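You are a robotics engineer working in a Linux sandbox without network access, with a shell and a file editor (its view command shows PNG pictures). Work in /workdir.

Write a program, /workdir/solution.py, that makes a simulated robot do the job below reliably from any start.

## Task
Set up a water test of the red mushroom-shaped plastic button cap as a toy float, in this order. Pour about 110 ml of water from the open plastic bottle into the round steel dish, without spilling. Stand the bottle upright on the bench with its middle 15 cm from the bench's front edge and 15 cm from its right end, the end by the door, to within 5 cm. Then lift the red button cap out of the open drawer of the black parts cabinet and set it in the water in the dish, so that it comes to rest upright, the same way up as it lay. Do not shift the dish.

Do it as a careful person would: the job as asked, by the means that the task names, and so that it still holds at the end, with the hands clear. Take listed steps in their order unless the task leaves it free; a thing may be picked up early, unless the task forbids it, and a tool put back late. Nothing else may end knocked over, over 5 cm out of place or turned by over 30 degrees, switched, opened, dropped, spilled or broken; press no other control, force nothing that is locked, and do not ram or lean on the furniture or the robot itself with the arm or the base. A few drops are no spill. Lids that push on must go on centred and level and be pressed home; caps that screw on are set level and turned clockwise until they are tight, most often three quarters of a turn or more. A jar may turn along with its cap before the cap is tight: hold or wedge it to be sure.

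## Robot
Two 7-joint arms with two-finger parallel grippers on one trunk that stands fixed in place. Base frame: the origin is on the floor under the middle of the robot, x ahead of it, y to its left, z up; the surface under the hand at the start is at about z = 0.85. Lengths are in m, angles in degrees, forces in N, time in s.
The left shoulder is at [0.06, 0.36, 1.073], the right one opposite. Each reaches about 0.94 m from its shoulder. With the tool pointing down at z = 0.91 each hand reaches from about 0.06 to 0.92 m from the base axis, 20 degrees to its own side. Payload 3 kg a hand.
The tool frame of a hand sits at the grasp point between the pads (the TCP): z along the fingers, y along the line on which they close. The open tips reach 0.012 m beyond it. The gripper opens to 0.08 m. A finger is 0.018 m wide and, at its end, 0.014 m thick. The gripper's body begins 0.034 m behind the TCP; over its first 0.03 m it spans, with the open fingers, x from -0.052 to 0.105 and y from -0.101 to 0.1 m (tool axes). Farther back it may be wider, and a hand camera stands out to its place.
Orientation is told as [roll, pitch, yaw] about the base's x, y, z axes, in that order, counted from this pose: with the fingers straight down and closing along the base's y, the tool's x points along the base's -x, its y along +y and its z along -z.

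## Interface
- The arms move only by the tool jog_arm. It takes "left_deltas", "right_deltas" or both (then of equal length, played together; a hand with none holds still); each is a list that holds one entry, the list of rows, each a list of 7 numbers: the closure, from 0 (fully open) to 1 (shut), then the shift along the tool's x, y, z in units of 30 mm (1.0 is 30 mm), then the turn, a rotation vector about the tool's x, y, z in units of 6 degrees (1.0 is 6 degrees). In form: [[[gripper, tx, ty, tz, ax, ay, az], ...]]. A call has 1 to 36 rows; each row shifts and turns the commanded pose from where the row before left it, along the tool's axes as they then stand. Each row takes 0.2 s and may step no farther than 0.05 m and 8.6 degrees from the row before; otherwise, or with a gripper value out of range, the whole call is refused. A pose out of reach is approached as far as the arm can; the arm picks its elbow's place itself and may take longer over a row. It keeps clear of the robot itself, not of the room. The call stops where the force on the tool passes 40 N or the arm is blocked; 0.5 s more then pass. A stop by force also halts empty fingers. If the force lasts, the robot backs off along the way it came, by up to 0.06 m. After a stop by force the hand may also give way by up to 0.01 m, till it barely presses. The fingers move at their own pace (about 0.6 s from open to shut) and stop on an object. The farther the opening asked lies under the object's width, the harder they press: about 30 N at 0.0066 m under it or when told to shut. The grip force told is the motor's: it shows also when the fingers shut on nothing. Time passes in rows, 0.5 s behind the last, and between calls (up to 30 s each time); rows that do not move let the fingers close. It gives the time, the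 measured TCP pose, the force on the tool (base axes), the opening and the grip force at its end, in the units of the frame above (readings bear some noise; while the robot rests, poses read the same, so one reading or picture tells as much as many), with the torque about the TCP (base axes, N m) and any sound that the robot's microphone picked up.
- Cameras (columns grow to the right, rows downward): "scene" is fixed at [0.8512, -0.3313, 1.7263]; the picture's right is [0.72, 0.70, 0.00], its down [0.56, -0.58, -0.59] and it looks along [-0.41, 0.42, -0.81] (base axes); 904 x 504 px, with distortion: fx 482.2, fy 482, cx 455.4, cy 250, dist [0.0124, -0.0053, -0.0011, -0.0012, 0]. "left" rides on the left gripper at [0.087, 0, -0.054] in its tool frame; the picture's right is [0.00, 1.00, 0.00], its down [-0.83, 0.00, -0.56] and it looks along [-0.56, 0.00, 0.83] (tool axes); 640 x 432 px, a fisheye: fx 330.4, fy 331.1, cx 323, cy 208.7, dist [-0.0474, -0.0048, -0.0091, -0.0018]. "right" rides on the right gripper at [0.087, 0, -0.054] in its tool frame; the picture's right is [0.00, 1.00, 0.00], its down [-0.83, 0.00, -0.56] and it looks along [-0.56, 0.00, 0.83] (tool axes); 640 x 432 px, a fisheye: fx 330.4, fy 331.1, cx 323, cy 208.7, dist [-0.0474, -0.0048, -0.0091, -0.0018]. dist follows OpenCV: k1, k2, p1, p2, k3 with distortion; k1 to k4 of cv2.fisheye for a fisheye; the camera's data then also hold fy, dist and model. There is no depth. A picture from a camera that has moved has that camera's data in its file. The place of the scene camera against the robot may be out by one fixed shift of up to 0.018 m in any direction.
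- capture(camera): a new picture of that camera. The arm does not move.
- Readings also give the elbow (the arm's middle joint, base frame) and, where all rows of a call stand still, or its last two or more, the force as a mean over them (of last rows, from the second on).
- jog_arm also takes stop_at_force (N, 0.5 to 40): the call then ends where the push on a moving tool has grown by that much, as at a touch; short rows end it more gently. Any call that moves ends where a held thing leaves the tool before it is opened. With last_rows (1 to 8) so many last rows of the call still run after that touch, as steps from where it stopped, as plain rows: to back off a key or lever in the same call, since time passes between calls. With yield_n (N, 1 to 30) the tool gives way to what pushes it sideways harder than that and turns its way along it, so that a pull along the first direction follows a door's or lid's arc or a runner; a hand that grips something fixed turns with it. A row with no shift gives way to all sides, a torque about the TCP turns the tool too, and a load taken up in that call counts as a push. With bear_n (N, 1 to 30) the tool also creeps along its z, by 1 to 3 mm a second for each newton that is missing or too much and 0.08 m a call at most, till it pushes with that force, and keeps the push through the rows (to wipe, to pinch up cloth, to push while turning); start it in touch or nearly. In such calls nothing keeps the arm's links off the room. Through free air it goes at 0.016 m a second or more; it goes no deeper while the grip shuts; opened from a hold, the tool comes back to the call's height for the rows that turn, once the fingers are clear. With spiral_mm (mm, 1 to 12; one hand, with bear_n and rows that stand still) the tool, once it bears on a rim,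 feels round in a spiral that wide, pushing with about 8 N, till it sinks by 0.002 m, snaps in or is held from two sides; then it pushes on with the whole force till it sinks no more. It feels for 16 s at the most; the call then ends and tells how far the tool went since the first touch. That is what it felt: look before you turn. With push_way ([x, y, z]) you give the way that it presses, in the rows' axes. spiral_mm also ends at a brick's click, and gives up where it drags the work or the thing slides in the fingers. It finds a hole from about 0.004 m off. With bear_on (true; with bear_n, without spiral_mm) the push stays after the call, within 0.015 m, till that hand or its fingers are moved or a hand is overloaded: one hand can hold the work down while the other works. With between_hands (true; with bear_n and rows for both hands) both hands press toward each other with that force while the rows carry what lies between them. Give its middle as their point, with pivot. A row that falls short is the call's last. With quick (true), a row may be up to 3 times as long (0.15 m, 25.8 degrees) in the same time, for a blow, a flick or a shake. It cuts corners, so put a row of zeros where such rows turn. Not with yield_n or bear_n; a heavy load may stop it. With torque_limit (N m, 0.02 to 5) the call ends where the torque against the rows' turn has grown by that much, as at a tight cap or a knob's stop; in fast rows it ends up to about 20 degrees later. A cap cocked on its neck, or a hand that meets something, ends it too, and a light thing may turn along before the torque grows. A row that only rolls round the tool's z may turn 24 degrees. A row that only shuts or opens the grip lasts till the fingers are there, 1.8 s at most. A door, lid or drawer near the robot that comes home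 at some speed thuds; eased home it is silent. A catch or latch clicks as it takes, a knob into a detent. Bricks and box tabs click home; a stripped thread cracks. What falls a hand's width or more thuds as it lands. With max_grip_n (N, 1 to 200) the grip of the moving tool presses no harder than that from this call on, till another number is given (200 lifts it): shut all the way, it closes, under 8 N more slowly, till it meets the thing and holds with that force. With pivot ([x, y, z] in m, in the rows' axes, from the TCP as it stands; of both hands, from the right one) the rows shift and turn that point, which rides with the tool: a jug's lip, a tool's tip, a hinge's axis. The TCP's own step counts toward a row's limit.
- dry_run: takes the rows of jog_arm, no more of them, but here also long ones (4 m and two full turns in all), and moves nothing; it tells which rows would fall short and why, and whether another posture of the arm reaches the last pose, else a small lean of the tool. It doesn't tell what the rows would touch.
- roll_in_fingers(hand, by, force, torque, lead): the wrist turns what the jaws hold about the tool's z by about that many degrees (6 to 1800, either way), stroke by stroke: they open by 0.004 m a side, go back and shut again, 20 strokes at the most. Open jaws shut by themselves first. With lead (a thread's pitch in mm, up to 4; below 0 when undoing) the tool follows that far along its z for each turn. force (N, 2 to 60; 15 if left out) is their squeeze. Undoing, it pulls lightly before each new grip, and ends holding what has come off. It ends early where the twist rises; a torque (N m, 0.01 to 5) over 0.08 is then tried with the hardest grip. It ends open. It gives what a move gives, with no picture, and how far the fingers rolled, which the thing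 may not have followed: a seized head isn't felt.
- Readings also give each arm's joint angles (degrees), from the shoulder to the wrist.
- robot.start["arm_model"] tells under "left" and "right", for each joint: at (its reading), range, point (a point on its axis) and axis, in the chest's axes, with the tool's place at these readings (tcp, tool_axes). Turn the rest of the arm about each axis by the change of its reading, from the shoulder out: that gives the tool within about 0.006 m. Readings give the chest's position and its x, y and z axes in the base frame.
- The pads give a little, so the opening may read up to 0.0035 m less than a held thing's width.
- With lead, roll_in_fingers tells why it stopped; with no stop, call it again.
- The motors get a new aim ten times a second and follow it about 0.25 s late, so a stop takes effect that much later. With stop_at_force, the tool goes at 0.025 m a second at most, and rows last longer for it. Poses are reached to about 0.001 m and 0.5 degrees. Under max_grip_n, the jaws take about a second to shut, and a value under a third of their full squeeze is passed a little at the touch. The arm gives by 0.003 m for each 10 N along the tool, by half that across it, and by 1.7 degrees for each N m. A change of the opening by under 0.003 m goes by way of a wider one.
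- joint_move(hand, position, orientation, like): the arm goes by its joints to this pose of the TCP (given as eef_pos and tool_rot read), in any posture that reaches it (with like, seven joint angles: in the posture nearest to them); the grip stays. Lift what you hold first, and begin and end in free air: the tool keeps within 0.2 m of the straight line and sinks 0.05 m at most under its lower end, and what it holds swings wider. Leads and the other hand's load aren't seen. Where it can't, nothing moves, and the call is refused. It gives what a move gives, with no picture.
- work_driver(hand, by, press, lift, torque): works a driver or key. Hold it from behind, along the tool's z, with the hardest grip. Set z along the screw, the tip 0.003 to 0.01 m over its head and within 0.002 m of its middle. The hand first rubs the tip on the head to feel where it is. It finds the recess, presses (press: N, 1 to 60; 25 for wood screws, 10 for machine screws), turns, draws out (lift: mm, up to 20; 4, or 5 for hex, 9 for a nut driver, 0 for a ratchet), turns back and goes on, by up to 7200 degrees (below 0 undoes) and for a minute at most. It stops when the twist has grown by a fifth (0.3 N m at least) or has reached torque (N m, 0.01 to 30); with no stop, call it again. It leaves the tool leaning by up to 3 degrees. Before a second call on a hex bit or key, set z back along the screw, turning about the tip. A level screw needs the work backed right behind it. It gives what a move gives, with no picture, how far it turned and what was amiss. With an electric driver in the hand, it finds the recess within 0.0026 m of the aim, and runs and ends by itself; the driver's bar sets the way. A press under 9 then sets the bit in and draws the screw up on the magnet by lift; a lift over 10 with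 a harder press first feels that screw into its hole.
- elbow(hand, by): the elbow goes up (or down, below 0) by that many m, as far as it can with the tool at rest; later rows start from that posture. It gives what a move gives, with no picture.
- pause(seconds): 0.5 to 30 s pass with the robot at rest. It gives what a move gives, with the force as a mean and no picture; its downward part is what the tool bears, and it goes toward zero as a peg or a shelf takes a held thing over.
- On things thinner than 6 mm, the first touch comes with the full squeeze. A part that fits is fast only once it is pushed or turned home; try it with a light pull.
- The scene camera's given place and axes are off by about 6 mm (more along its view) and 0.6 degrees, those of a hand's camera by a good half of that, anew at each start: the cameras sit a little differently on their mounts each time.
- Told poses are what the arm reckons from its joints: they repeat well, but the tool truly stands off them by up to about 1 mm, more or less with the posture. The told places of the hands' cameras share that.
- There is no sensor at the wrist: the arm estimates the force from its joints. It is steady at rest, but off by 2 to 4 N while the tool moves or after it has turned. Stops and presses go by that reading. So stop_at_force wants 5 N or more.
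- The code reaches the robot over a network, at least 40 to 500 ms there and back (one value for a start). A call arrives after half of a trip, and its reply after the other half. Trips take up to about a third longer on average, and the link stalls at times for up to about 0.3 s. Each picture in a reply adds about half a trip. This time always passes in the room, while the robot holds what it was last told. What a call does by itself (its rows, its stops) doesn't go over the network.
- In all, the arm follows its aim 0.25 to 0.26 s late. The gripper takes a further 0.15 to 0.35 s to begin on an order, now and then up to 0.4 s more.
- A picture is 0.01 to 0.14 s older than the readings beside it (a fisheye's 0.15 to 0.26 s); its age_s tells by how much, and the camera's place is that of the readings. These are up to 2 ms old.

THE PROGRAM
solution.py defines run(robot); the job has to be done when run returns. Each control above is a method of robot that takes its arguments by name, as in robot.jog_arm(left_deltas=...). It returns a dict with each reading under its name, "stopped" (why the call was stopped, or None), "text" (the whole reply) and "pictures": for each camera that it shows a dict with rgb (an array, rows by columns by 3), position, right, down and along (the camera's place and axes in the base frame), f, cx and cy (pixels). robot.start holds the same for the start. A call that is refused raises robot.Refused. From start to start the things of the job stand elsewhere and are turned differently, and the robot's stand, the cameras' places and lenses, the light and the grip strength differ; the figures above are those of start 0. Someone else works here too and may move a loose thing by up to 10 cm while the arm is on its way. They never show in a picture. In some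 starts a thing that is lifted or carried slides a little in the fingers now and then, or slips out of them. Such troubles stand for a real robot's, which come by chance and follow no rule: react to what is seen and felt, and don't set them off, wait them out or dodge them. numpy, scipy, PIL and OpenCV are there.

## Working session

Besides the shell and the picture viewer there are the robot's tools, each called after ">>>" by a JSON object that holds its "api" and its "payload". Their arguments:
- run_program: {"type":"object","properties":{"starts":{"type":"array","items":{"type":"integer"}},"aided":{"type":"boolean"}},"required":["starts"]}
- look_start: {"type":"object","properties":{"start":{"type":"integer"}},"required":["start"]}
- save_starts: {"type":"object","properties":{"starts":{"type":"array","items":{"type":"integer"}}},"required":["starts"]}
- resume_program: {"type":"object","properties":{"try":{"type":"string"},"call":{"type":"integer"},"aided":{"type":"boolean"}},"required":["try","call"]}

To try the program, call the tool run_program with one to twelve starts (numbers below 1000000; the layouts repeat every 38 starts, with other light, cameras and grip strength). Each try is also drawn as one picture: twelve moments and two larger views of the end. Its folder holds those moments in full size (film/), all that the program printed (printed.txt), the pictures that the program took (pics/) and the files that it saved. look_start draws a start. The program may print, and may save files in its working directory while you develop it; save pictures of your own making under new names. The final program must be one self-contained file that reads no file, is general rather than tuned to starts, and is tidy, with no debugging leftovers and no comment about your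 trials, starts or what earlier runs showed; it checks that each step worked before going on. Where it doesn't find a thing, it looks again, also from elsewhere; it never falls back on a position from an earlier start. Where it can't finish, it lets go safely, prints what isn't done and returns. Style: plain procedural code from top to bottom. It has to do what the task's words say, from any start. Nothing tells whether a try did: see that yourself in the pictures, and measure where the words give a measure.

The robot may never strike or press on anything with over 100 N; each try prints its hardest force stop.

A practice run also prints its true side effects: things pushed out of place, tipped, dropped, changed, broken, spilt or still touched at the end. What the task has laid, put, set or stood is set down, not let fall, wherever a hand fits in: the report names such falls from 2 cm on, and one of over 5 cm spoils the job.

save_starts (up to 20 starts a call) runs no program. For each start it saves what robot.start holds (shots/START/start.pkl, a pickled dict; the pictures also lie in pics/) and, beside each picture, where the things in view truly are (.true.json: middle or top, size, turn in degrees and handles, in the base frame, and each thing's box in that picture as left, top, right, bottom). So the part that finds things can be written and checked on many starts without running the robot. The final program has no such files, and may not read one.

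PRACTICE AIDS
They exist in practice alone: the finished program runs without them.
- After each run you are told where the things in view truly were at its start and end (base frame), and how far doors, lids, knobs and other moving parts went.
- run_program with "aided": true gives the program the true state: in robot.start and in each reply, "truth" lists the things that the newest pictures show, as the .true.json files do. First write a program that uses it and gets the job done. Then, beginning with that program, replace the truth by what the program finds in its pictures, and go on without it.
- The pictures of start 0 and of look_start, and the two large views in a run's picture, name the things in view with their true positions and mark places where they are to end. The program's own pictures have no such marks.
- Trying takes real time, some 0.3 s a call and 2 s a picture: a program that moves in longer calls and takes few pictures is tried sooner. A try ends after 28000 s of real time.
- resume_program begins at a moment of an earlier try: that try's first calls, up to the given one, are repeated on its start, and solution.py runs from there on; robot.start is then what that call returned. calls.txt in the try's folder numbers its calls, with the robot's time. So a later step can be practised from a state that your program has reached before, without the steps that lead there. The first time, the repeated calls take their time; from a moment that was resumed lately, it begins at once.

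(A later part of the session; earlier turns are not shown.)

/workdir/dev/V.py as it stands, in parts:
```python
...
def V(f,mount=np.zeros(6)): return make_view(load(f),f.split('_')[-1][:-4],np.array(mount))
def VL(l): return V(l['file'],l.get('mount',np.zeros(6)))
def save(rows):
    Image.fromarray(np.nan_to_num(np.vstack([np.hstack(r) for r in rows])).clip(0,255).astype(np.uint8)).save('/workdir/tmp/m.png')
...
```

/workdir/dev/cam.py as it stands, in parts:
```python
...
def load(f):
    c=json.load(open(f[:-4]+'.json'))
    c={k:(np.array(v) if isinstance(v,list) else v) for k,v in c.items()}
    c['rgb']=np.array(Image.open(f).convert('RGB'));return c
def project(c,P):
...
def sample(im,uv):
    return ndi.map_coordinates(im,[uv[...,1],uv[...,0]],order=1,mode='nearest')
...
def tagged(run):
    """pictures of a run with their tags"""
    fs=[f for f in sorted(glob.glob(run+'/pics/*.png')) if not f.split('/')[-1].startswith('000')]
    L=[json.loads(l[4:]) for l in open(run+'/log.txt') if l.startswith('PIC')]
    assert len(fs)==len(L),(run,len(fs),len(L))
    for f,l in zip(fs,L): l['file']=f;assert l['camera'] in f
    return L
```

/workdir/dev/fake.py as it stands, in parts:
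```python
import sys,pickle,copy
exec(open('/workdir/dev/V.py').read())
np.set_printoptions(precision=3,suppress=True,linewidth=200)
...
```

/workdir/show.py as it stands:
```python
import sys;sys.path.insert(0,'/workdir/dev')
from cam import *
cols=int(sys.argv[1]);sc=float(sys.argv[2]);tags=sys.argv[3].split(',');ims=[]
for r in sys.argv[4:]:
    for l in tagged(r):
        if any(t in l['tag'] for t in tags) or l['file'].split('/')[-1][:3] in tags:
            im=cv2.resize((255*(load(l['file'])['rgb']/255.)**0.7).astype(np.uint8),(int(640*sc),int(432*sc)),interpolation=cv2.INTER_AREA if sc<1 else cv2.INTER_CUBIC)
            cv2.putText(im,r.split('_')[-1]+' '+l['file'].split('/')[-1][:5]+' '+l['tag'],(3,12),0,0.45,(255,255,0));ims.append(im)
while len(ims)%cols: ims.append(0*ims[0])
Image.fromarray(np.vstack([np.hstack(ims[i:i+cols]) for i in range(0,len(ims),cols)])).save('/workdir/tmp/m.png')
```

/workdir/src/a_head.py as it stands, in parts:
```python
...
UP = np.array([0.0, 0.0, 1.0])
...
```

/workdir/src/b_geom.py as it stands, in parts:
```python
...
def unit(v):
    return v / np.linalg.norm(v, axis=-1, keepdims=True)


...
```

```bash
cd /workdir && cat src/g_cap.py src/h_run.py src/dev.py; cat tmp/x4.py tmp/base.py tmp/side.py; cat mk
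```

```text
# ---------------------------------------------------------------- the cap

def cap_in_dish(job):
    return apart(job["at"]["cap"]["centre"], job["at"]["dish"]["centre"]) < DISH_RADIUS - 0.012


def out_of_drawer(pose):
    """The way of the hand up over the drawer's front, and then back."""
    return [shifted(pose, 0.035 * UP - back * compass(pose[3])) for back in (0.006, 0.126)]


def take_from_drawer(job, hand):
    """Reach in under the cabinet's front, as steeply as the arm can, and bring the cap out."""
    cap, side = job["at"]["cap"]["centre"], SIDE[hand]
    if "cap_dip" not in job:
        job["drawer"] = cap
    paths, costs = [], []
    for dip, depth in ((50, 0.002), (46, 0.003), (42, 0.005), (38, 0.006)):
        for turn in (0.0, 5.0, 10.0, 20.0):
            grasp = pose_with([-0.002, 0.0, depth], cap, -side * turn, dip)
            above = shifted(grasp, 0.055 * UP - 0.025 * compass(grasp[3]))
            paths.append([shifted(above, [-0.01, 0.13 * side, 0.01]), above, grasp])
            costs.append((50 - dip) / 10 + turn / 60)
    beside, above, grasp = go(job, hand, paths, ignore={"drawer": [-1], "cabinet": [-1]}, costs=costs, enough=0.4)
    for pose in (beside, above):
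        move(job, hand, [pose], 0.6)
        off = look(job, hand, "cap", 0.05, same=0.012)
    if off is None or np.linalg.norm(job["at"]["cap"]["centre"] - cap) > 0.015:
        raise Setback("the cap is not where it lay")
    job["cap_point"], job["cap_dip"] = (cap - grasp[:3]) @ tool_axes(grasp), grasp[4]
    grasp = shifted(grasp, job["at"]["cap"]["centre"] - cap)
    lifted, outside = out_of_drawer(grasp)
    move(job, hand, [lifted], 0.4)
    if not feel_to(job, hand, grasp, 0.009):
        raise Setback("the hand met something on its way to the cap")
    move(job, hand, [raised(grasp, job["pose"][hand][2] + 0.001)])
    grip(job, hand, "cap", 2 * CAP_RADIUS, 25)
    take_view(job, hand)  # DEV
    move(job, hand, [lifted], 0.2)
    move(job, hand, [outside, np.r_[outside[:2], CARRY_Z, outside[3:]]], 0.4)


def turn_cap_over(job, hand):
    """Pass the cap, held by its stem, to the other hand, which takes it crosswise by its head."""
    other, side = OTHER[hand], SIDE[hand]
    offers = [[np.array([x, 0.06, SAFE_Z, side * turn, 0.0])] for x in (0.52, 0.45, 0.6) for turn in (270, -90)]
    offer = go(job, hand, offers, 0.6)[0]
    roll = 90.0 * side * np.sign(joint_angles(job, hand)[6] - job["arm"][hand]["range"][6].mean())
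    try:
        if screw(job, hand, roll, 0.0):
            raise Setback("the hand did not turn crosswise")
        set_opening(job, other, 0.06)
        paths = [[pose_with([0.0, 0.0, gap], offer[:3], side * turn, 0.0) for gap in (0.07, 0.021)]
                 for turn in (90, -270)]
        if not feel_to(job, other, go(job, other, paths, enough=0.3)[1], 0.004):
            raise Setback("the other hand did not get round the cap")
        take_view(job, other)  # DEV
        grip(job, other, "cap", 2 * CAP_RADIUS, 25)
        job["closure"][hand] = 0.0
        screw(job, hand, 0.0, 0.0)
    finally:
        if job["holder"] == hand:
            set_opening(job, other, FULL_OPENING)
        screw(job, hand, 0.0, -0.08)
        screw(job, hand, -roll, 0.0)
        job["hand"] = OTHER[job["holder"]]
        use_hand(job, job["holder"])
    take_view(job, other)  # DEV
    go_home(job, other, -120.0 * side)


def take_from_bench(job, hand):
    """Pick up the fallen cap; a light pinch near its top tells by the width which way up it lies."""
    def reach(height):
        if not feel_to(job, hand, np.r_[job["at"]["cap"]["centre"][:2], BENCH_Z + height, above[3:]], 0.002):
            raise Setback("the hand met something on its way to the cap")

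    cap, turns = on_bench(job["at"]["cap"]["centre"]), headings(hand)
    costs = sum(np.abs(compass(turns + 90) @ unit(on_bench(near) - cap)) * (apart(near, cap) < 0.13)
                for near in (job["at"]["dish"]["centre"], job["drawer"]))
    paths = [[np.r_[cap + height * UP, turn, 90.0] for height in (0.1, CAP_RIM_HEIGHT)] for turn in turns]
    above = go(job, hand, paths, ignore={"dish": [-1], "drawer": [-1]}, costs=costs)[0]
    off = look(job, hand, "cap", 0.05, same=0.012)
    if off is None or off > 0.012:
        raise Setback("the cap is not where it lay")
    job["cap_point"], job["cap_dip"] = np.array([0.0, 0.0, 0.003]), 90.0
    set_opening(job, hand, CAP_OPENING + 0.006)
    reach(STEM_GRASP_HEIGHT)
    upside_down = set_opening(job, hand, 0.0, rows=15, max_grip_n=4) < 2 * STEM_RADIUS + 0.004
    if not upside_down:
        set_opening(job, hand, CAP_OPENING + 0.006, max_grip_n=25)
        reach(CAP_RIM_HEIGHT + 0.004)
    grip(job, hand, "cap", 2 * (STEM_RADIUS if upside_down else CAP_RADIUS), 25)
    move(job, hand, [raised(job["pose"][hand], CARRY_Z)], 0.3)


def take_cap(job):
    cap, dish = job["at"]["cap"]["centre"], job["at"]["dish"]["centre"]
    far_left = cap[1] > 0 if in_drawer(job, cap) else dish[1] > 0.3
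    hand = choose_hand(job, "left" if far_left else "right")
    go_home(job, hand, 0.0)
    set_opening(job, hand, CAP_OPENING)
    find(job, hand, "cap", 0.28, 45.0)
    if in_drawer(job, job["at"]["cap"]["centre"]):
        take_from_drawer(job, hand)
    elif not cap_in_dish(job):
        take_from_bench(job, hand)


def floating_pose(job, heading):
    """The hand with the stem of the held cap in the water, the fingers clear of the dish's wall."""
    dip = max(job["cap_dip"], min(job["cap_dip"] + 8, 55.0))
    place = on_bench(job["at"]["dish"]["centre"]) + 0.01 * np.cos(np.radians(dip)) * compass(heading)
    return pose_with(job["cap_point"], place + (DISH_FLOOR + POUR_ML / DISH_ML_PER_M + 0.007) * UP, heading, dip)


def carry_cap(job, hand):
    """Carry the cap low over the bench to the dish's side, and see where the dish stands; gives the heading."""
    here, paths = job["pose"][hand], []
    for turn in headings(hand):
        low = floating_pose(job, turn)
        over = raised(low, CARRY_Z)
        paths += [[shifted(over, -0.08 * compass(turn + aside)), over, low, raised(low, SAFE_Z)]
                  for aside in (-70.0, 0.0, 70.0)]
    costs = [apart(path[0], here) + abs(path[0][3] - here[3]) / 500 for path in paths]
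    heading = go(job, hand, paths, 0.5, ignore={"dish": [-3, -2, -1]}, costs=costs, enough=0.45)[0][3]
    off = look(job, hand, "dish")
    if off is None:
        find(job, hand, "dish", 0.27, 56.0)
    if off is None or off > 0.015:
        raise Setback("the dish is not where it stood")
    return heading


def lower_cap(job):
    """Bring the cap to the dish, set it in the water and see that it lies there."""
    hand = job["holder"]
    ready_hand(job, hand)
    low = floating_pose(job, carry_cap(job, hand))
    move(job, hand, [shifted(low, 0.035 * UP)], 0.4)
    if not feel_to(job, hand, low, 0.008):
        raise Setback("the hand met something on its way into the dish")
    release(job, hand, 2 * CAP_RADIUS + 0.004)
    expect(job, "cap", low[:3])
    move(job, hand, [shifted(low, 0.08 * UP)], 0.15)
    job["robot"].pause(seconds=3)
    if look(job, hand, "cap", 0.04) is None or not cap_in_dish(job):
        raise Setback("the cap was not seen lying level in the dish")


def float_cap(job):
    if not job["held"]:
        take_cap(job)
    if job["held"] and job["width"] < CAP_RADIUS + STEM_RADIUS:
        turn_cap_over(job, job["holder"])
    if job["held"]:
        lower_cap(job)
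    move(job, job["hand"], [raised(job["pose"][job["hand"]], SAFE_Z)])


def put_cap_aside(job):
    """Set the held cap on the bench before the drawer."""
    hand = job["holder"]
    places = [on_bench(job["drawer"]) + [-0.18, aside, 0.02] for aside in (-0.1, 0.0, 0.1)]
    lows = [pose_with(job["cap_point"], place, turn, job["cap_dip"]) for place in places for turn in headings(hand)]
    above, low = go(job, hand, [[raised(low, CARRY_Z), low] for low in lows], 0.6)
    try_move(job, hand, [shifted(low, -0.008 * UP)], 0.1, stop_at_force=6)
    release(job, hand, CAP_OPENING)
    move(job, hand, [above], 0.3)


# ---------------------------------------------------------------- the job

def back_off(job):
    """Draw the working hand out of where it is, into free air."""
    hand = job["hand"]
    here = job["pose"][hand]
    way = out_of_drawer(here) if in_drawer(job, here) else [here]
    if job["held"]:
        try_move(job, hand, way + [raised(way[-1], CARRY_Z + GRASP_HEIGHT * (job["held"] == "bottle"))], 0.3)
    elif here[2] < SAFE_Z - 0.01:
        set_opening(job, hand, FULL_OPENING if here[4] < 30 else CAP_OPENING, rows=5)
        try_move(job, hand, way + [high_above(job, hand, way[-1])], 0.4)
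    if not job["held"]:
        set_opening(job, hand, FULL_OPENING)


def let_go(job):
    """Put down whatever is held."""
    if job["held"] == "bottle":
        put_bottle(job, job["at"]["bottle"]["centre"])
    elif job["held"] == "cap":
        put_cap_aside(job)


def attempt(job, step):
    """Try a step until it has worked, changing hands where one cannot reach; tells whether it did."""
    job["unfit"] = None
    for count in range(ATTEMPTS):
        try:
            if count:
                back_off(job)
            if job["held"] and job["holder"] == job["unfit"]:
                let_go(job)
            step(job)
            return True
        except (Setback, job["robot"].Refused) as trouble:
            print(f"Setback: {trouble}.")
            dev("SETBACK", trouble)  # DEV
    return False


def run(robot):
    job = dict(robot=robot, reply=robot.start, hand=None, held=None, drawer=None, surveys=0, water=(60.0, 235.0),
               at={}, places=[], calibrated=set(), missed={thing: [] for thing in CIRCLES},
               arm={hand: arm_model(robot.start, hand) for hand in HANDS},
               closure=dict.fromkeys(HANDS, 0.0), mount=dict.fromkeys(HANDS, np.zeros(6)))
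    job["pose"] = {hand: measured_pose(job, hand, 180 * SIDE[hand]) for hand in HANDS}
    steps = [(find_things, "finding the things"), (pour_water, "pouring the water"),
             (stand_bottle, "standing the bottle at its place"), (float_cap, "floating the cap")]
    for done, (step, _) in enumerate(steps):
        if not attempt(job, step):
            attempt(job, let_go)
            attempt(job, back_off)
            print("Not done:", ", ".join(words for _, words in steps[done:]) + ".")
            return
    print("Done.")


np.set_printoptions(precision=4, suppress=True, linewidth=220)
import json as _json, sys as _sys
_LOG = []


def dev(*a):
    _LOG.append(" ".join(str(x) for x in a))
    open("log.txt", "w").write("\n".join(_LOG) + "\n")


def dev_jog(job, hand, poses):
    r = job["reply"]
    known = ("eef_pos", "tool_rot", "force", "torque", "opening", "joint", "elbow", "chest", "clock")
    extra = [l for l in r["text"].split("\n") if not any(k in l.split(":")[0] for k in known)]
    dev("  jog", hand[0], r["clock"], len(poses), job["pose"][hand].round(3), "err", ((job["pose"][hand] - poses[-1]) * [1e3, 1e3, 1e3, 1, 1]).round(1),
        "q", np.round(r[hand + "_joint angles"]).astype(int), "F", r[hand + "_ft_force"], "o", r[hand + "_opening"], r[hand + "_finger_force"], r["stopped"] or "", extra or "")


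def dev_pic(job, camera, reply):
    f, names = _sys._getframe(2), []
    while f and f.f_code.co_name != "run":
        names.append(f.f_code.co_name)
        f = f.f_back
    T = {t["name"]: t for t in reply.get("truth") or []}
    dev("PIC", _json.dumps(dict(camera=camera, tag="<".join(names[:2]), pose=job["pose"].get(camera, np.zeros(5)).round(4).tolist(),
        mount=job["mount"].get(camera, np.zeros(6)).round(5).tolist(), at={k: p["centre"].round(4).tolist() for k, p in job["at"].items()},
        truth={k: T[n]["centre"] + [T[n]["tilt"]] for k, n in dict(bottle="distilled water bottle", dish="parts dish", cap="mushroom button cap").items() if n in T})))


_START = {'arm_model': {'left': {'at': [19.63, 5.91, 4.76, 96.77, -0.4, 77.37, 24.43], 'range': [[-164.0, 164.0], [-99.0, 99.0], [-164.0, 164.0], [6.0, 174.0], [-164.0, 164.0], [-33.0, 179.0], [-209.0, 119.0]], 'point': [[0.06, 0.36, 0.0], [0.06, 0.36, 0.0], [0.0906, 0.3491, 0.3143], [0.1654, 0.3151, 0.3059], [0.5231, 0.1531, 0.3022], [0.5231, 0.1531, 0.3022], [0.6031, 0.1165, 0.1952]], 'axis': [[0.0, 0.0, -1.0], [0.336, 0.9419, 0.0], [-0.097, 0.0346, -0.9947], [0.4126, 0.9109, -0.0085], [-0.888, 0.4043, 0.2191], [0.414, 0.9103, -0.0018], [0.0011, 0.0015, 1.0]], 'slides': [False, False, False, False, False, False, False], 'tcp': [0.603, 0.1163, 0.0952], 'tool_axes': [[-1.0, 0.0005, 0.0011], [0.0005, 1.0, -0.0015], [-0.0011, -0.0015, -1.0]]}, 'right': {'at': [-2.85, -12.31, -0.65, 114.44, -0.1, 77.85, -3.53], 'range': [[-164.0, 164.0], [-99.0, 99.0], [-164.0, 164.0], [6.0, 174.0], [-164.0, 164.0], [-33.0, 179.0], [-209.0, 119.0]], 'point': [[0.06, -0.36, 0.0], [0.06, -0.36, 0.0], [-0.0073, -0.3567, 0.3087], [0.0732, -0.3616, 0.3263], [0.4652, -0.3854, 0.3263], [0.4652, -0.3854, 0.3263], [0.5531, -0.3906, 0.2193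]], 'axis': [[0.0, 0.0, 1.0], [0.0496, 0.9988, 0.0], [-0.2129, 0.0106, 0.977], [0.0607, 0.9982, 0.0024], [0.9759, -0.0588, -0.2102], [0.0603, 0.9982, 0.0008], [0.0002, 0.0007, -1.0]], 'slides': [False, False, False, False, False, False, False], 'tcp': [0.5531, -0.3906, 0.1193], 'tool_axes': [[-1.0, -0.0012, -0.0002], [-0.0012, 1.0, 0.0007], [0.0002, 0.0007, -1.0]]}}, 'chest position': [0.0001, 0.0001, 1.0729], 'chest axes': [[1.0, 0.0, 0.0], [0.0, 1.0, 0.0], [0.0, 0.0, 1.0]]}


def truth(robot, name, cams=("scene", "left", "right")):
    for c in cams:
        for t in robot.capture(camera=c)["truth"]:
            if t["name"] == name:
                return t


def resume_job(robot, hand, drawer, dish, cap, mounts, heading=0):
    drawer = np.array([*drawer, .91])
    job = dict(robot=robot, reply=robot.start, hand=hand, held=None, drawer=drawer, surveys=1, unfit=None,
               at={}, places=[], calibrated=set(mounts), missed={thing: [] for thing in CIRCLES}, cap_dip=50, corner=drawer - [.597, .341, .06],
               arm={hand: arm_model(_START, hand) for hand in HANDS}, holder=hand,
               closure=dict(left=0.0, right=0.0), mount=dict.fromkeys(HANDS, np.zeros(6)))
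    job["pose"] = {h: measured_pose(job, h, heading if h == hand else 180 * SIDE[h]) for h in HANDS}
    expect(job, "bottle", job["corner"] + [.15, .15, .141]); expect(job, "dish", np.array([*dish, .8847])); expect(job, "cap", np.array([*cap, .861]))
    return job


def side_views(job, hand):
    ready_hand(job, hand)
    go_home(job, hand, 180 * SIDE[hand])
    find(job, hand, "cap", 0.28, 45.0)
    sight = [[*(CAMERA_PLACE + d * CAMERA_SIGHT), 0.0] for d in (0.05, 0.1, 0.14, 0.18)]
    for dip, h in ((125, 180), (130, 180), (133, 180), (130, 130), (130, 240)):
        try:
            go(job, hand, [[view_pose(job["at"]["cap"]["centre"], 0.2, turn, dip)] for turn in headings(hand)], 0.6, load=sight, costs=np.abs(SIDE[hand] * headings(hand) - h) / 100)
            take_view(job, hand)
        except Setback as e:
            print(e)


def run(robot):
    if robot.start["clock"] < 300:
        side_views(resume_job(robot, "right", (.877, -.029), (.463, .019), (.745, -.021), {}), "right")
    else:
        side_views(resume_job(robot, "left", (.827, .021), (.318, .057), (.597, .287), {}), "left")


_START = {'arm_model': {'left': {'at': [19.63, 5.91, 4.76, 96.77, -0.4, 77.37, 24.43], 'range': [[-164.0, 164.0], [-99.0, 99.0], [-164.0, 164.0], [6.0, 174.0], [-164.0, 164.0], [-33.0, 179.0], [-209.0, 119.0]], 'point': [[0.06, 0.36, 0.0], [0.06, 0.36, 0.0], [0.0906, 0.3491, 0.3143], [0.1654, 0.3151, 0.3059], [0.5231, 0.1531, 0.3022], [0.5231, 0.1531, 0.3022], [0.6031, 0.1165, 0.1952]], 'axis': [[0.0, 0.0, -1.0], [0.336, 0.9419, 0.0], [-0.097, 0.0346, -0.9947], [0.4126, 0.9109, -0.0085], [-0.888, 0.4043, 0.2191], [0.414, 0.9103, -0.0018], [0.0011, 0.0015, 1.0]], 'slides': [False, False, False, False, False, False, False], 'tcp': [0.603, 0.1163, 0.0952], 'tool_axes': [[-1.0,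 0.0005, 0.0011], [0.0005, 1.0, -0.0015], [-0.0011, -0.0015, -1.0]]}, 'right': {'at': [-2.85, -12.31, -0.65, 114.44, -0.1, 77.85, -3.53], 'range': [[-164.0, 164.0], [-99.0, 99.0], [-164.0, 164.0], [6.0, 174.0], [-164.0, 164.0], [-33.0, 179.0], [-209.0, 119.0]], 'point': [[0.06, -0.36, 0.0], [0.06, -0.36, 0.0], [-0.0073, -0.3567, 0.3087], [0.0732, -0.3616, 0.3263], [0.4652, -0.3854, 0.3263], [0.4652, -0.3854, 0.3263], [0.5531, -0.3906, 0.2193]], 'axis': [[0.0, 0.0, 1.0], [0.0496, 0.9988, 0.0], [-0.2129, 0.0106, 0.977], [0.0607, 0.9982, 0.0024], [0.9759, -0.0588, -0.2102], [0.0603, 0.9982, 0.0008], [0.0002, 0.0007, -1.0]], 'slides': [False, False, False, False, False, False, False], 'tcp': [0.5531, -0.3906, 0.1193], 'tool_axes': [[-1.0, -0.0012, -0.0002], [-0.0012, 1.0, 0.0007], [0.0002, 0.0007, -1.0]]}}, 'chest position': [0.0001, 0.0001, 1.0729], 'chest axes': [[1.0, 0.0, 0.0], [0.0, 1.0, 0.0], [0.0, 0.0, 1.0]]}


def truth(robot, name, cams=("scene", "left", "right")):
    for c in cams:
        for t in robot.capture(camera=c)["truth"]:
            if t["name"] == name:
                return t


def resume_job(robot, hand, drawer, dish, cap, mounts, heading=0):
    drawer = np.array([*drawer, .91])
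    job = dict(robot=robot, reply=robot.start, hand=hand, held=None, drawer=drawer, surveys=1, unfit=None,
               at={}, places=[], calibrated=set(mounts), missed={thing: [] for thing in CIRCLES}, cap_dip=50, corner=drawer - [.597, .341, .06],
               arm={hand: arm_model(_START, hand) for hand in HANDS}, holder=hand,
               closure=dict(left=0.0, right=0.0), mount=dict.fromkeys(HANDS, np.zeros(6)))
    job["pose"] = {h: measured_pose(job, h, heading if h == hand else 180 * SIDE[h]) for h in HANDS}
    expect(job, "bottle", job["corner"] + [.15, .15, .141]); expect(job, "dish", np.array([*dish, .8847])); expect(job, "cap", np.array([*cap, .861]))
    return job


def side_views(job, hand):
    ready_hand(job, hand)
    go_home(job, hand, 180 * SIDE[hand])
    find(job, hand, "cap", 0.28, 45.0)
    sight = [[*(CAMERA_PLACE + d * CAMERA_SIGHT), 0.0] for d in (0.05, 0.1, 0.14, 0.18)]
    for dip, h in ((125, 180), (130, 180), (133, 180), (130, 130), (130, 240)):
        try:
            go(job, hand, [[view_pose(job["at"]["cap"]["centre"], 0.2, turn, dip)] for turn in headings(hand)], 0.6, load=sight, costs=np.abs(SIDE[hand] * headings(hand) - h) / 100)
            take_view(job, hand)
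        except Setback as e:
            print(e)
#!/bin/bash
cd /workdir
if [ "$1" = final ]; then cat src/[a-h]_*.py | grep -v '# DEV' > solution.py
else cat src/[a-h]_*.py src/dev.py $1 > solution.py; fi
python3 -c "import ast;ast.parse(open('solution.py').read())" && wc -l solution.py
```

>>> {"api": "resume_program", "payload": {"try": "017_start67", "call": 96, "aided": true}}

```text
start 67: the program ran to its end; ended at 304 s after 21 calls; force stops 0; side effects: none; picture: runs/018_start67/film.png
truly, at the start (base frame, m): distilled water bottle middle [0.596, -0.006, 0.929], turned -105.0 degrees; parts dish middle [0.463, 0.019, 0.867], turned -113.0 degrees; bench front strip top [0.41, 0.6, 0.85], turned -90.0 degrees; mushroom button cap middle [0.877, -0.029, 0.907], turned -90.0 degrees; lid middle [0.6, -0.23, 0.858], turned -90.0 degrees; sweep button middle [0.587, 0.508, 0.883], slid to -0.0 (shut 0.0, open 0.003); battery pack middle [0.641, 0.512, 0.896], turned -90.0 degrees; servo tester switch middle [0.587, 0.544, 0.882], turned to -12.0 degrees (shut -12.0, open 12.0)
truly, at the end (base frame, m): distilled water bottle middle [0.425, -0.224, 0.929], turned -106.0 degrees; parts dish middle [0.463, 0.019, 0.867], turned -113.0 degrees; bench front strip top [0.41, 0.6, 0.85], turned -90.0 degrees; mushroom button cap middle [0.745, -0.021, 0.859], turned -84.0 degrees; project box middle [0.876, -0.034, 0.886], turned -90.0 degrees; bottom-row far-right drawer middle [0.903, -0.029, 0.889], slid to 0.1157 (shut 0.0, open 0.118); small motor middle [0.933, -0.043, 0.881], turned -10.0 degrees; control knob middle [0.967, 0.104, 0.956], turned -76.0 degrees; angle bracket middle [0.975, 0.11, 0.893], turned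 -108.0 degrees; link box middle [0.976, 0.071, 0.882], turned -95.0 degrees; control knob middle [0.98, 0.068, 0.956], turned -90.0 degrees; long socket strip middle [0.971, 0.088, 1.005], turned -99.0 degrees; lid middle [0.6, -0.23, 0.858], turned -90.0 degrees; narrow perfboard middle [0.98, -0.015, 0.962], turned -90.0 degrees; battery box middle [0.974, -0.021, 1.013], turned -91.0 degrees; wide printed plate middle [0.983, 0.09, 1.0], turned -90.0 degrees
truly, parts that move: sweep button slides from 0 (shut) to 3 (open) mm: -0 at the start, -0 to -0 on the way, -0 at the end; servo tester switch turns from -12 (shut) to 12 (open) degrees: -12 at the start, -12 to -12 on the way, -12 at the end; caps drawer slides from 0 (shut) to 118 (open) mm: 0 at the start, 0 to 0 on the way, 0 at the end; fifth-lowest-row fourth-from-left drawer slides from 0 (shut) to 118 (open) mm: 0 at the start, 0 to 0 on the way, 0 at the end; fifth-lowest-row third-from-left drawer slides from 0 (shut) to 118 (open) mm: 0 at the start, 0 to 0 on the way, 0 at the end; servos drawer slides from 0 (shut) to 118 (open) mm: 0 at the start, 0 to 0 on the way, 0 at the end; alcohol dispenser dish slides from 0 (shut) to 7 (open) mm: -0 at the start, -0 to -0 on the way, -0 at the end; servo angle dial turns from -90 (shut) to 90 (open) degrees: -0 at the start, -0 to -0 on the way, -0 at the end
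```

>>> {"api": "resume_program", "payload": {"try": "014_start14", "call": 225, "aided": true}}

```text
start 14: the program ran to its end; ended at 599 s after 21 calls; force stops 0; side effects: button red was dropped, not set down; mushroom button cap was let fall 8 cm into its place; picture: runs/019_start14/film.png
truly, at the start (base frame, m): distilled water bottle middle [0.401, -0.232, 0.929], turned 98.0 degrees; parts dish middle [0.318, 0.057, 0.867], turned 137.0 degrees; mushroom button cap middle [0.827, 0.021, 0.907], turned -90.0 degrees; breadboard middle [0.919, 0.17, 1.068], turned -90.0 degrees; thick tied wire coil middle [0.921, 0.048, 1.069], turned -60.0 degrees; angle bracket middle [0.929, 0.109, 1.063], turned -108.0 degrees; relay middle [0.91, -0.02, 1.11], turned -90.0 degrees; bolts drawer middle [0.969, 0.111, 1.157], slid to 0.0 (shut 0.0, open 0.118); battery box middle [0.924, 0.029, 1.013], turned -91.0 degrees; fifth-lowest-row sixth-from-left drawer middle [0.969, 0.111, 1.112], slid to 0.0 (shut 0.0, open 0.118); wide printed plate middle [0.933, 0.14, 1.0], turned -90.0 degrees; nuts drawer middle [0.969, 0.051, 1.157], slid to 0.0 (shut 0.0, open 0.118); project box middle [0.827, 0.021, 0.886], turned -90.0 degrees; short socket strip middle [0.938, 0.143, 1.005], turned -104.0 degrees; fifth-lowest-row fifth-from-left drawer middle [0.969, 0.17, 1.112], slid to 0.0 (shut 0.0, open 0.118); fifth-lowest-row seventh-from-left drawer middle [0.969, 0.051, 1.112], slid to 0.0 (shut 0.0, open 0.118)
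truly, at the end (base frame, m): distilled water bottle middle [0.377, -0.171, 0.929], turned 15.0 degrees; parts dish middle [0.318, 0.057, 0.867], turned 137.0 degrees; mushroom button cap middle [0.563, 0.149, 0.859], turned -94.0 degrees; project box middle [0.827, 0.021, 0.886], turned -90.0 degrees; bottom-row far-right drawer middle [0.853, 0.021, 0.889], slid to 0.115 (shut 0.0, open 0.118); lid middle [0.55, -0.18, 0.858], turned -90.0 degrees; control knob middle [0.917, 0.154, 0.956], turned -76.0 degrees; angle bracket middle [0.925, 0.16, 0.893], turned -108.0 degrees; narrow printed plate middle [0.927, 0.14, 0.939], turned -90.0 degrees; small motor middle [0.884, 0.007, 0.881], turned -10.0 degrees; link box middle [0.926, 0.121, 0.882], turned -95.0 degrees; control knob middle [0.93, 0.118, 0.956], turned -90.0 degrees; breadboard middle [0.919, 0.17, 1.068], turned -90.0 degrees; wide printed plate middle [0.933, 0.14, 1.0], turned -90.0 degrees; short socket strip middle [0.938, 0.143, 1.005], turned -104.0 degrees
truly, parts that move: bolts drawer slides from 0 (shut) to 118 (open) mm: 0 at the start, 0 to 0 on the way, 0 at the end; fifth-lowest-row sixth-from-left drawer slides from 0 (shut) to 118 (open) mm: 0 at the start, 0 to 0 on the way, 0 at the end; nuts drawer slides from 0 (shut) to 118 (open) mm: 0 at the start, 0 to 0 on the way, 0 at the end; fifth-lowest-row fifth-from-left drawer slides from 0 (shut) to 118 (open) mm: 0 at the start, 0 to 0 on the way, 0 at the end; fifth-lowest-row seventh-from-left drawer slides from 0 (shut) to 118 (open) mm: 0 at the start, 0 to 0 on the way, 0 at the end; caps drawer slides from 0 (shut) to 118 (open) mm: 0 at the start, 0 to 0 on the way, 0 at the end; gears drawer slides from 0 (shut) to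 118 (open) mm: 0 at the start, 0 to 0 on the way, 0 at the end; fifth-lowest-row fourth-from-left drawer slides from 0 (shut) to 118 (open) mm: 0 at the start, 0 to 0 on the way, 0 at the end
```

```bash
cd /workdir && ./lg runs/018_start67 | tail -40; ./lg runs/019_start14 | tail -30; python3 show.py 4 0.6 side_views runs/018_start67 runs/019_start14; cat runs/019_start14/printed.txt
```

```text
PIC1 r look<find {b: [5,4,0],d: [0,0,0],c: [0,0,-1]}
 spot dish 0.81 ((0.93),([0.4627,0.0229,0.8901]))
 spot dish 0.83 ((0.91),([0.4626,0.0229,0.89 ]))
 look dish [0.4626 0.0229 0.8847] off 0.0041 mount [-0. -0. 5. 0. 0. 0.]
 plan right 1.0 0 [0.483 0.059 1.061 -120. 56. ]
 jog r 264.7 24 [0.483 0.06 1.061 -119.5 56.1 ] err [-0.3 0.7 -0.3 0.5 0.1] q [55 33 -11 71 -3 109 -16] F [-1.6,-2.0,-0.3] o 0.08 0.1 
PIC2 r look<find {b: [5,4,0],d: [0,4,0],c: [0,0,-1]}
 spot dish 0.86 ((0.83),([0.4671,0.0188,0.8811]))
 spot dish 0.89 ((0.84),([0.4671,0.0187,0.881 ]))
 look dish [0.4637 0.0195 0.8847] off 0.0064 mount [2.4 -0.7 3.1 0.1 0.2 0. ]
 plan right 1.0 0 [0.528 -0.091 1.052 -240. 30. ]
 jog r 271.5 25 [0.527 -0.092 1.052 -240.214 30.3 ] err [-1. -0.7 0.3 -0.2 0.3] q [38 12 -27 116 59 88 48] F [-6.5,-2.4,-0.8] o 0.08 0.1 
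PIC3 r look<find {b: [5,4,0],d: [1,1,0],c: [0,0,-1]}
 spot dish 0.71 ((0.93),([0.4671,0.0181,0.8869]))
 spot dish 0.7 ((0.92),([0.4671,0.0181,0.8869]))
 look dish [0.4646 0.0194 0.8844] off 0.0029 mount [2.8 -0.9 4.5 0.2 -0. -0. ]
 jog r 276.2 16 [0.581 -0.2 1.18 -219.9 89.9 ] err [0.6 -0.1 0.4 0.1 -0.1] q [42 -4 -24 106 -1 77 58] F [-5.3,-2.2,-2.7] o 0.08 0.0 
 jog r 278.0 1 [0.58 -0.2 1.18 -180.1 89.9 ] err [0.1 0.3 0.4 -0.1 -0.1] q [18 -3 0 106 0 77 17] F [-3.4,-0.6,-2.0] o 0.08 0.0 
 plan right 1.0 0 [0.758 -0.096 1.036 -260. 45. ]
 jog r 282.8 19 [0.759 -0.096 1.035 -259.8 45. ] err [0.6 0. -1.4 0.2 0. ] q [10 39 1 73 47 74 74] F [-6.6,-2.8,-0.1] o 0.08 0.1 
PIC4 r look<find {b: [5,4,0],d: [2,0,0],c: [0,0,-1]}
 spot cap 1.0 ((1.0),([0.7462,-0.0211,0.8568]))
 spot cap 1.0 ((1.0),([0.7462,-0.0213,0.8578]))
 look cap [0.7464 -0.0219 0.861 ] off 0.0016 mount [2.8 -0.9 4.5 0.2 -0. -0. ]
 plan right 1.0 0 [0.662 -0.022 0.938 -180. 125. ]
 jog r 288.5 19 [0.71 -0.059 0.987 -220.083 85.1 ] err [-0.1 -0.1 1. -0.2 0.1] q [28 36 -6 78 8 68 60] F [-3.9,-2.2,0.3] o 0.08 0.0 
 jog r 293.0 19 [0.661 -0.022 0.938 -179.758 125.1 ] err [-0.5 0.1 -0.2 0.2 0.1] q [49 27 -22 114 -38 13 66] F [-1.4,-0.3,0.3] o 0.08 0.1 
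PIC5 r side_views {b: [5,4,0],d: [2,0,0],c: [1,-1,-1]}
 plan right 1.0 0 [0.657 -0.006 0.93 -190. 130. ]
 jog r 295.2 5 [0.657 -0.006 0.931 -190.071 130. ] err [0. 0.2 0.8 -0.1 0. ] q [62 31 -33 112 -43 17 86] F [-1.6,-0.3,-0.2] o 0.08 0.0 
PIC6 r side_views {b: [5,4,0],d: [2,0,0],c: [1,-1,-1]}
 plan right 0.78 0 [0.652 -0.022 0.926 -180. 133. ]
 jog r 297.5 5 [0.652 -0.022 0.925 -180.137 133.1 ] err [0.3 -0.1 -0.6 -0.1 0.1] q [65 32 -41 116 -55 4 90] F [-1.1,1.0,-0.7] o 0.08 0.1 
PIC7 r side_views {b: [5,4,0],d: [2,0,0],c: [1,-1,-1]}
 plan right 0.77 0 [0.656 -0.022 0.93 -180. 130. ]
 jog r 299.1 2 [0.655 -0.022 0.93 -180.142 130.101] err [-0.3 0. 0.1 -0.1 0.1] q [58 29 -33 116 -49 7 81] F [-3.7,0.4,1.4] o 0.08 0.1 
PIC8 r side_views {b: [5,4,0],d: [2,0,0],c: [1,-1,-1]}
 plan right 0.89 0 [0.688 0.048 0.93 -230. 130. ]
 jog r 303.9 17 [0.688 0.047 0.929 -229.757 130.001] err [-0.1 -1. -1.1 0.2 0. ] q [60 50 -28 75 -22 62 102] F [-4.6,-2.5,-0.4] o 0.08 0.1 
PIC9 r side_views {b: [5,4,0],d: [2,0,0],c: [1,-1,-1]}
 plan left 1.0 0 [0.362 0.178 1.052 250. 30. ]
 jog l 558.8 21 [0.363 0.178 1.052 249.913 30. ] err [1. 0.2 -0.3 -0.1 -0. ] q [-17 -25 19 154 61 89 44] F [3.9,1.1,6.5] o 0.0799 0.1 
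PIC3 l look<find {b: [3,1,0],d: [1,1,0],c: [34,138,-1]}
 spot dish 0.95 ((0.93),([0.3181,0.0558,0.8814]))
 spot dish 0.95 ((0.93),([0.3181,0.0558,0.8814]))
 look dish [0.3186 0.0576 0.8847] off 0.0004 mount [1.7 0.5 -9.7 0. 0.2 0. ]
 jog l 563.9 17 [0.58 0.2 1.179 219.8 89.6 ] err [0.3 0.4 -0.7 -0.2 -0.4] q [-16 -4 32 106 2 77 55] F [2.8,2.1,4.3] o 0.0799 0.0 
 jog l 565.9 1 [0.58 0.2 1.18 180. 90.1 ] err [0.3 0.1 0.4 0. 0.1] q [13 -4 4 107 0 77 17] F [1.5,0.5,3.5] o 0.0799 0.0 
 plan left 1.0 0 [0.663 0.325 1.036 210. 45. ]
 jog l 569.2 12 [0.662 0.325 1.035 210.071 44.8 ] err [-0.8 -0.1 -0.8 0.1 -0.2] q [0 42 -6 63 23 116 26] F [3.5,0.7,5.6] o 0.0799 0.1 
PIC4 l look<find {b: [3,1,0],d: [1,1,0],c: [34,138,-1]}
 spot cap 0.11 None
 spot cap 0.76 ((0.97),([0.555 ,0.1328,0.8345]))
 look cap [0.5626 0.1486 0.861 ] off 0.1363 mount [1.7 0.5 -9.7 0. 0.2 0. ]
 plan left 0.64 0 [0.478 0.149 0.938 180. 125. ]
 jog l 578.3 28 [0.479 0.149 0.938 179.8 125.1 ] err [0.8 0.4 -0.5 -0.2 0.1] q [11 -4 10 150 -87 12 105] F [4.0,1.8,2.4] o 0.0799 0.1 
PIC5 l side_views {b: [3,1,0],d: [1,1,0],c: [0,0,-1]}
 plan left 0.63 2 [0.504 0.218 0.93 130. 130. ]
 jog l 587.6 34 [0.45 0.12 0.938 130.274 75.1 ] err [-0.3 -0.3 0.2 0.3 0.1] q [27 3 6 134 -6 58 -13] F [-1.8,0.7,0.5] o 0.0799 0.0 
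 jog l 592.2 19 [0.504 0.218 0.93 130.036 129.9 ] err [-0.1 0. -0.2 0. -0.1] q [32 -4 -12 150 97 18 -122] F [1.2,-0.7,0.4] o 0.0799 0.1 
PIC6 l side_views {b: [3,1,0],d: [1,1,0],c: [0,0,-1]}
 plan left 0.77 0 [0.49 0.209 0.926 140. 133. ]
 jog l 594.6 5 [0.49 0.21 0.926 140.068 132.8 ] err [-0.1 0.7 0.2 0.1 -0.2] q [33 -3 -10 149 124 13 -137] F [2.6,1.4,1.4] o 0.0799 0.1 
PIC7 l side_views {b: [3,1,0],d: [1,1,0],c: [0,0,-1]}
 plan left 0.76 0 [0.504 0.218 0.93 130. 130. ]
 jog l 597.0 5 [0.505 0.219 0.931 129.964 130.1 ] err [0.5 0.4 0.3 -0. 0.1] q [32 -4 -12 150 97 19 -122] F [-1.5,0.1,-0.5] o 0.0799 0.0 
PIC8 l side_views {b: [3,1,0],d: [1,1,0],c: [0,0,-1]}
 plan left 0.88 0 [0.504 0.218 0.93 130. 130. ]
 jog l 598.8 2 [0.504 0.217 0.93 129.964 130.1 ] err [-0.4 -0.8 -0.7 -0. 0.1] q [32 -4 -12 150 98 18 -122] F [-0.3,2.2,-0.8] o 0.0799 0.0 
PIC9 l side_views {b: [3,1,0],d: [1,1,0],c: [0,0,-1]}
```

View /workdir/tmp/m.png

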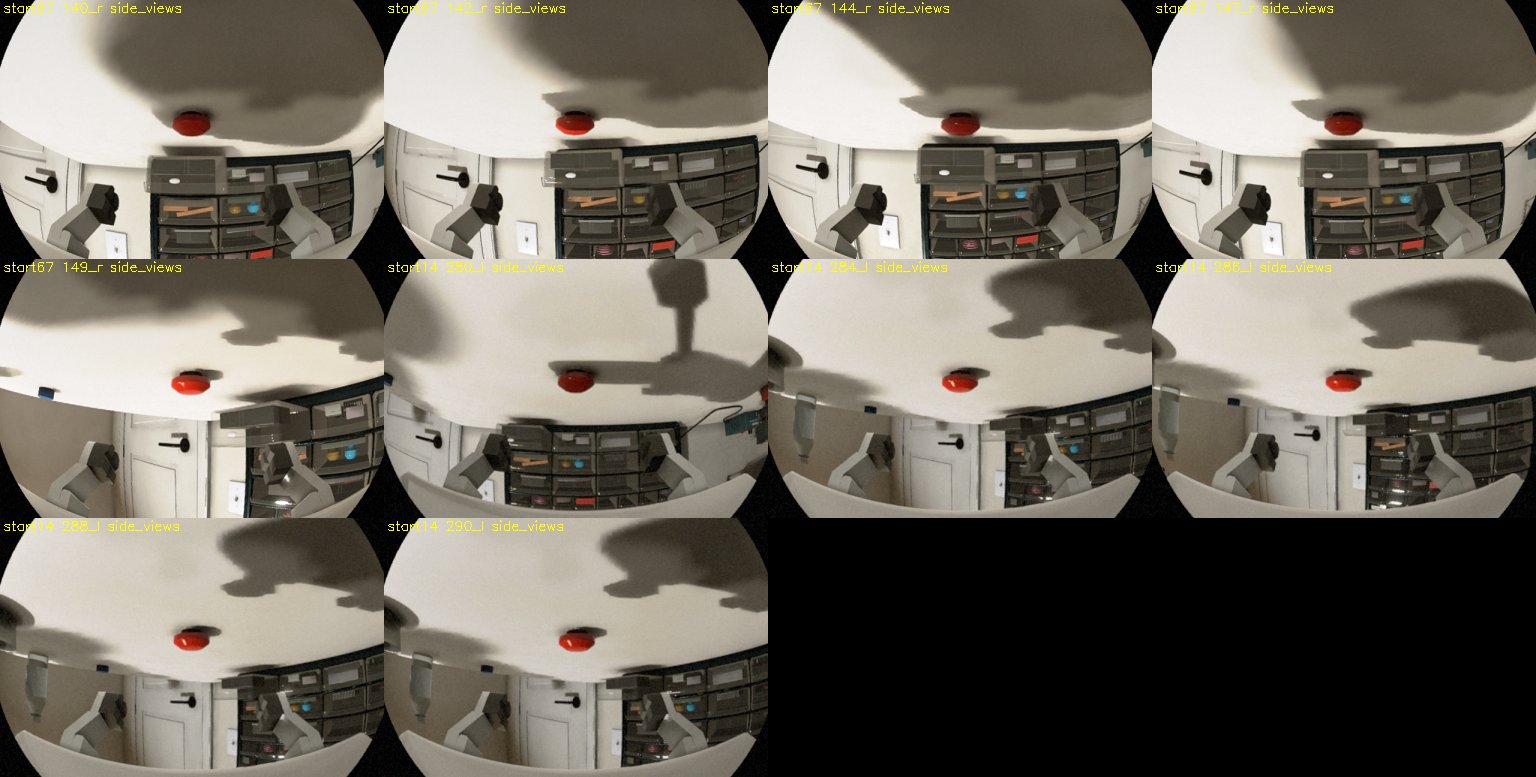

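```bash
cd /workdir && cat dev/V.py; grep -o '"truth": {[^}]*}' runs/019_start14/log.txt | tail -1; grep -o '"truth": {[^}]*}' runs/018_start67/log.txt | tail -1; cat runs/014_start14/printed.txt; cat tmp/x3.py | tail -50; sed -n '215,300p' runs/014_start14/calls.txt | cut -c1-150
```

```text
import sys,time,json,glob,warnings;sys.path.insert(0,'/workdir/dev');warnings.simplefilter('ignore')
import cam
from cam import load,tagged,stretch,Image
dev=lambda *a:None
exec(''.join(open(f).read() for f in sorted(glob.glob('/workdir/src/[a-z]_*.py'))))
LAY=json.load(open('/workdir/layouts.json'))
def V(f,mount=np.zeros(6)): return make_view(load(f),f.split('_')[-1][:-4],np.array(mount))
def VL(l): return V(l['file'],l.get('mount',np.zeros(6)))
def save(rows):
    Image.fromarray(np.nan_to_num(np.vstack([np.hstack(r) for r in rows])).clip(0,255).astype(np.uint8)).save('/workdir/tmp/m.png')
def held(l):
    v=VL(l);pose=np.array(l['pose']);A=tool_axes(pose)@bottle_axes(10.)
    o=spot(v,'bottle',pose[:3]+A@[.002,0,.057],(.012,.008,.012),A);return v,o['centre']-RING_HEIGHT*A[:,2],A
"truth": {"bottle": [0.377, -0.171, 0.929, 0], "dish": [0.318, 0.057, 0.867, 0], "cap": [0.563, 0.149, 0.859, 0]}
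"truth": {"bottle": [0.425, -0.224, 0.929, 0], "dish": [0.463, 0.019, 0.867, 0], "cap": [0.745, -0.021, 0.859, 0]}
[{'name': 'mushroom button cap', 'centre': [0.614, 0.151, 0.859], 'size': [0.038, 0.038, 0.019], 'yaw': -95.0, 'tilt': 0, 'foot_top_z': [0.85, 0.869]}]
Setback: the fingers missed the cap.
Setback: the fingers missed the cap.
True 0.0366
[{'name': 'mushroom button cap', 'centre': [0.651, 0.158, 0.859], 'size': [0.038, 0.038, 0.019], 'yaw': -99.0, 'tilt': 0, 'foot_top_z': [0.85, 0.869]}]
Setback: the fingers missed the cap.
Setback: the hand met something on its way to the cap.
True 0.0366
[{'name': 'mushroom button cap', 'centre': [0.597, 0.287, 0.859], 'size': [0.038, 0.038, 0.019], 'yaw': 44.0, 'tilt': 180, 'foot_top_z': [0.85, 0.869]}]
Setback: the cap slipped out of the fingers.
True


_START = {'arm_model': {'left': {'at': [19.63, 5.91, 4.76, 96.77, -0.4, 77.37, 24.43], 'range': [[-164.0, 164.0], [-99.0, 99.0], [-164.0, 164.0], [6.0, 174.0], [-164.0, 164.0], [-33.0, 179.0], [-209.0, 119.0]], 'point': [[0.06, 0.36, 0.0], [0.06, 0.36, 0.0], [0.0906, 0.3491, 0.3143], [0.1654, 0.3151, 0.3059], [0.5231, 0.1531, 0.3022], [0.5231, 0.1531, 0.3022], [0.6031, 0.1165, 0.1952]], 'axis': [[0.0, 0.0, -1.0], [0.336, 0.9419, 0.0], [-0.097, 0.0346, -0.9947], [0.4126, 0.9109, -0.0085], [-0.888, 0.4043, 0.2191], [0.414, 0.9103, -0.0018], [0.0011, 0.0015, 1.0]], 'slides': [False, False, False, False, False, False, False], 'tcp': [0.603, 0.1163, 0.0952], 'tool_axes': [[-1.0, 0.0005, 0.0011], [0.0005, 1.0, -0.0015], [-0.0011, -0.0015, -1.0]]}, 'right': {'at': [-2.85, -12.31, -0.65, 114.44, -0.1, 77.85, -3.53], 'range': [[-164.0, 164.0], [-99.0, 99.0], [-164.0, 164.0], [6.0, 174.0], [-164.0, 164.0], [-33.0, 179.0], [-209.0, 119.0]], 'point': [[0.06, -0.36, 0.0], [0.06, -0.36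, 0.0], [-0.0073, -0.3567, 0.3087], [0.0732, -0.3616, 0.3263], [0.4652, -0.3854, 0.3263], [0.4652, -0.3854, 0.3263], [0.5531, -0.3906, 0.2193]], 'axis': [[0.0, 0.0, 1.0], [0.0496, 0.9988, 0.0], [-0.2129, 0.0106, 0.977], [0.0607, 0.9982, 0.0024], [0.9759, -0.0588, -0.2102], [0.0603, 0.9982, 0.0008], [0.0002, 0.0007, -1.0]], 'slides': [False, False, False, False, False, False, False], 'tcp': [0.5531, -0.3906, 0.1193], 'tool_axes': [[-1.0, -0.0012, -0.0002], [-0.0012, 1.0, 0.0007], [0.0002, 0.0007, -1.0]]}}, 'chest position': [0.0001, 0.0001, 1.0729], 'chest axes': [[1.0, 0.0, 0.0], [0.0, 1.0, 0.0], [0.0, 0.0, 1.0]]}


def run(robot):
    job = dict(robot=robot, reply=robot.start, hand="left", held=None, drawer=np.array([.827, .021, .91]), surveys=1,
               at={}, places=[], calibrated=set(), missed={thing: [] for thing in CIRCLES}, cap_dip=50, corner=np.array([.23, -.32, .85]),
               arm={hand: arm_model(_START, hand) for hand in HANDS},
               closure=dict(left=1.0, right=0.0), mount=dict.fromkeys(HANDS, np.zeros(6)))
    job["pose"] = {hand: measured_pose(job, hand, 0 if hand == "left" else -180) for hand in HANDS}
    expect(job, "bottle", np.array([.377, -.171, .991])); expect(job, "dish", np.array([.318, .057, .8847])); expect(job, "cap", np.array([.62, .15, .862]))
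    job["calibrated"] = set(HANDS); job["mount"]["left"] = np.array([.0016, .0003, -.0099, .0017, .0035, 0]); job["holder"] = "left"
    move(job, "left", [np.array([.68, .03, .965, 0, 50])])
    for k in range(7):
        hand = job["holder"]
        move(job, hand, [np.r_[.6, .15, .95 + .01 * k, job["pose"][hand][3], 90 - 8 * k]], 0.6)
        release(job, hand, .047)
        expect(job, "cap", np.array([.6, .15, .862]))
        move(job, hand, [raised(job["pose"][hand], 1.1)])
        t = [t for t in robot.capture(camera=hand)["truth"] if t["name"] == "mushroom button cap"]
        print(t)
        if t and t[0]["tilt"] > 90:
            break
        print(attempt(job, take_cap), job["width"])
        if job["width"] < 0.03:
            break
    print(attempt(job, float_cap))
215 511.2 s jog_arm
216 513.5 s jog_arm
217 515.5 s jog_arm
218 519.9 s jog_arm
219 521.7 s jog_arm
220 525.2 s jog_arm
221 526.5 s jog_arm
222 529.1 s jog_arm
223 534.1 s joint_move
224 536.0 s jog_arm
225 539.4 s jog_arm
226 539.6 s capture
227 548.1 s jog_arm
228 548.3 s capture
229 552.1 s jog_arm
230 552.4 s capture
231 556.9 s jog_arm
232 559.2 s jog_arm
233 561.5 s jog_arm
234 563.5 s jog_arm
235 568.2 s jog_arm
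236 572.7 s jog_arm
237 576.5 s jog_arm
238 577.8 s jog_arm
239 583.9 s jog_arm
240 586.8 s jog_arm
241 587.1 s capture
242 589.9 s jog_arm
243 594.3 s jog_arm
244 598.0 s jog_arm
245 601.8 s jog_arm
246 607.1 s jog_arm
247 609.0 s joint_move
248 613.9 s jog_arm
249 614.1 s capture
250 619.6 s jog_arm
251 622.9 s joint_move
252 629.4 s jog_arm
253 629.6 s capture
254 632.5 s jog_arm
255 634.8 s jog_arm
256 636.5 s jog_arm
257 641.1 s jog_arm
258 644.8 s pause
259 645.0 s capture
260 647.4 s jog_arm
```

```bash
cd /workdir && cat > tmp/z1.py <<'E'
exec(open('/workdir/dev/V.py').read())
rows=[]
for run in sys.argv[1:]:
  for l in tagged('side_views',[run]) if False else [x for x in tagged(run,'side_views')]:
    v=VL(l);c=np.array(l['at']['cap'])
    d=unit((c-v['place'])*[1,1,0]);across=np.cross(UP,d)
    axes=np.stack([-UP,across,d],1)
    cells=np.moveaxis(np.indices((200,300)),0,-1)
    P=np.r_[c[:2],.88]-across*.03+cells@axes[:,:2].T/5000
    px=project(v,P)
    rgb=sample(load(l['file'])['rgb'].astype(np.float32),px)
    red=sample(v['red'],px)
    r=np.repeat(red[...,None],3,2)*150
    for z in (.85,.861,.869):
        rgb[int((.88-z)*5000),::4]=[0,255,0]; r[int((.88-z)*5000),::4]=[0,255,0]
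    rows.append([rgb,r])
rows=[sum(rows[i:i+2],[]) for i in range(0,len(rows)-1,2)]
save(rows)
E
grep -n "def tagged" -A14 dev/cam.py
```

```text
42:def tagged(run):
43-    """pictures of a run with their tags"""
44-    fs=[f for f in sorted(glob.glob(run+'/pics/*.png')) if not f.split('/')[-1].startswith('000')]
45-    L=[json.loads(l[4:]) for l in open(run+'/log.txt') if l.startswith('PIC')]
46-    assert len(fs)==len(L),(run,len(fs),len(L))
47-    for f,l in zip(fs,L): l['file']=f;assert l['camera'] in f
48-    return L
```

```bash
cd /workdir && sed -i "s/for l in tagged('side_views',\[run\]) if False else \[x for x in tagged(run,'side_views')\]:/for l in [x for x in tagged(run) if x['tag'].startswith('side_views')]:/" tmp/z1.py && python3 tmp/z1.py runs/018_start67 runs/019_start14
```

```text
(no output)
```

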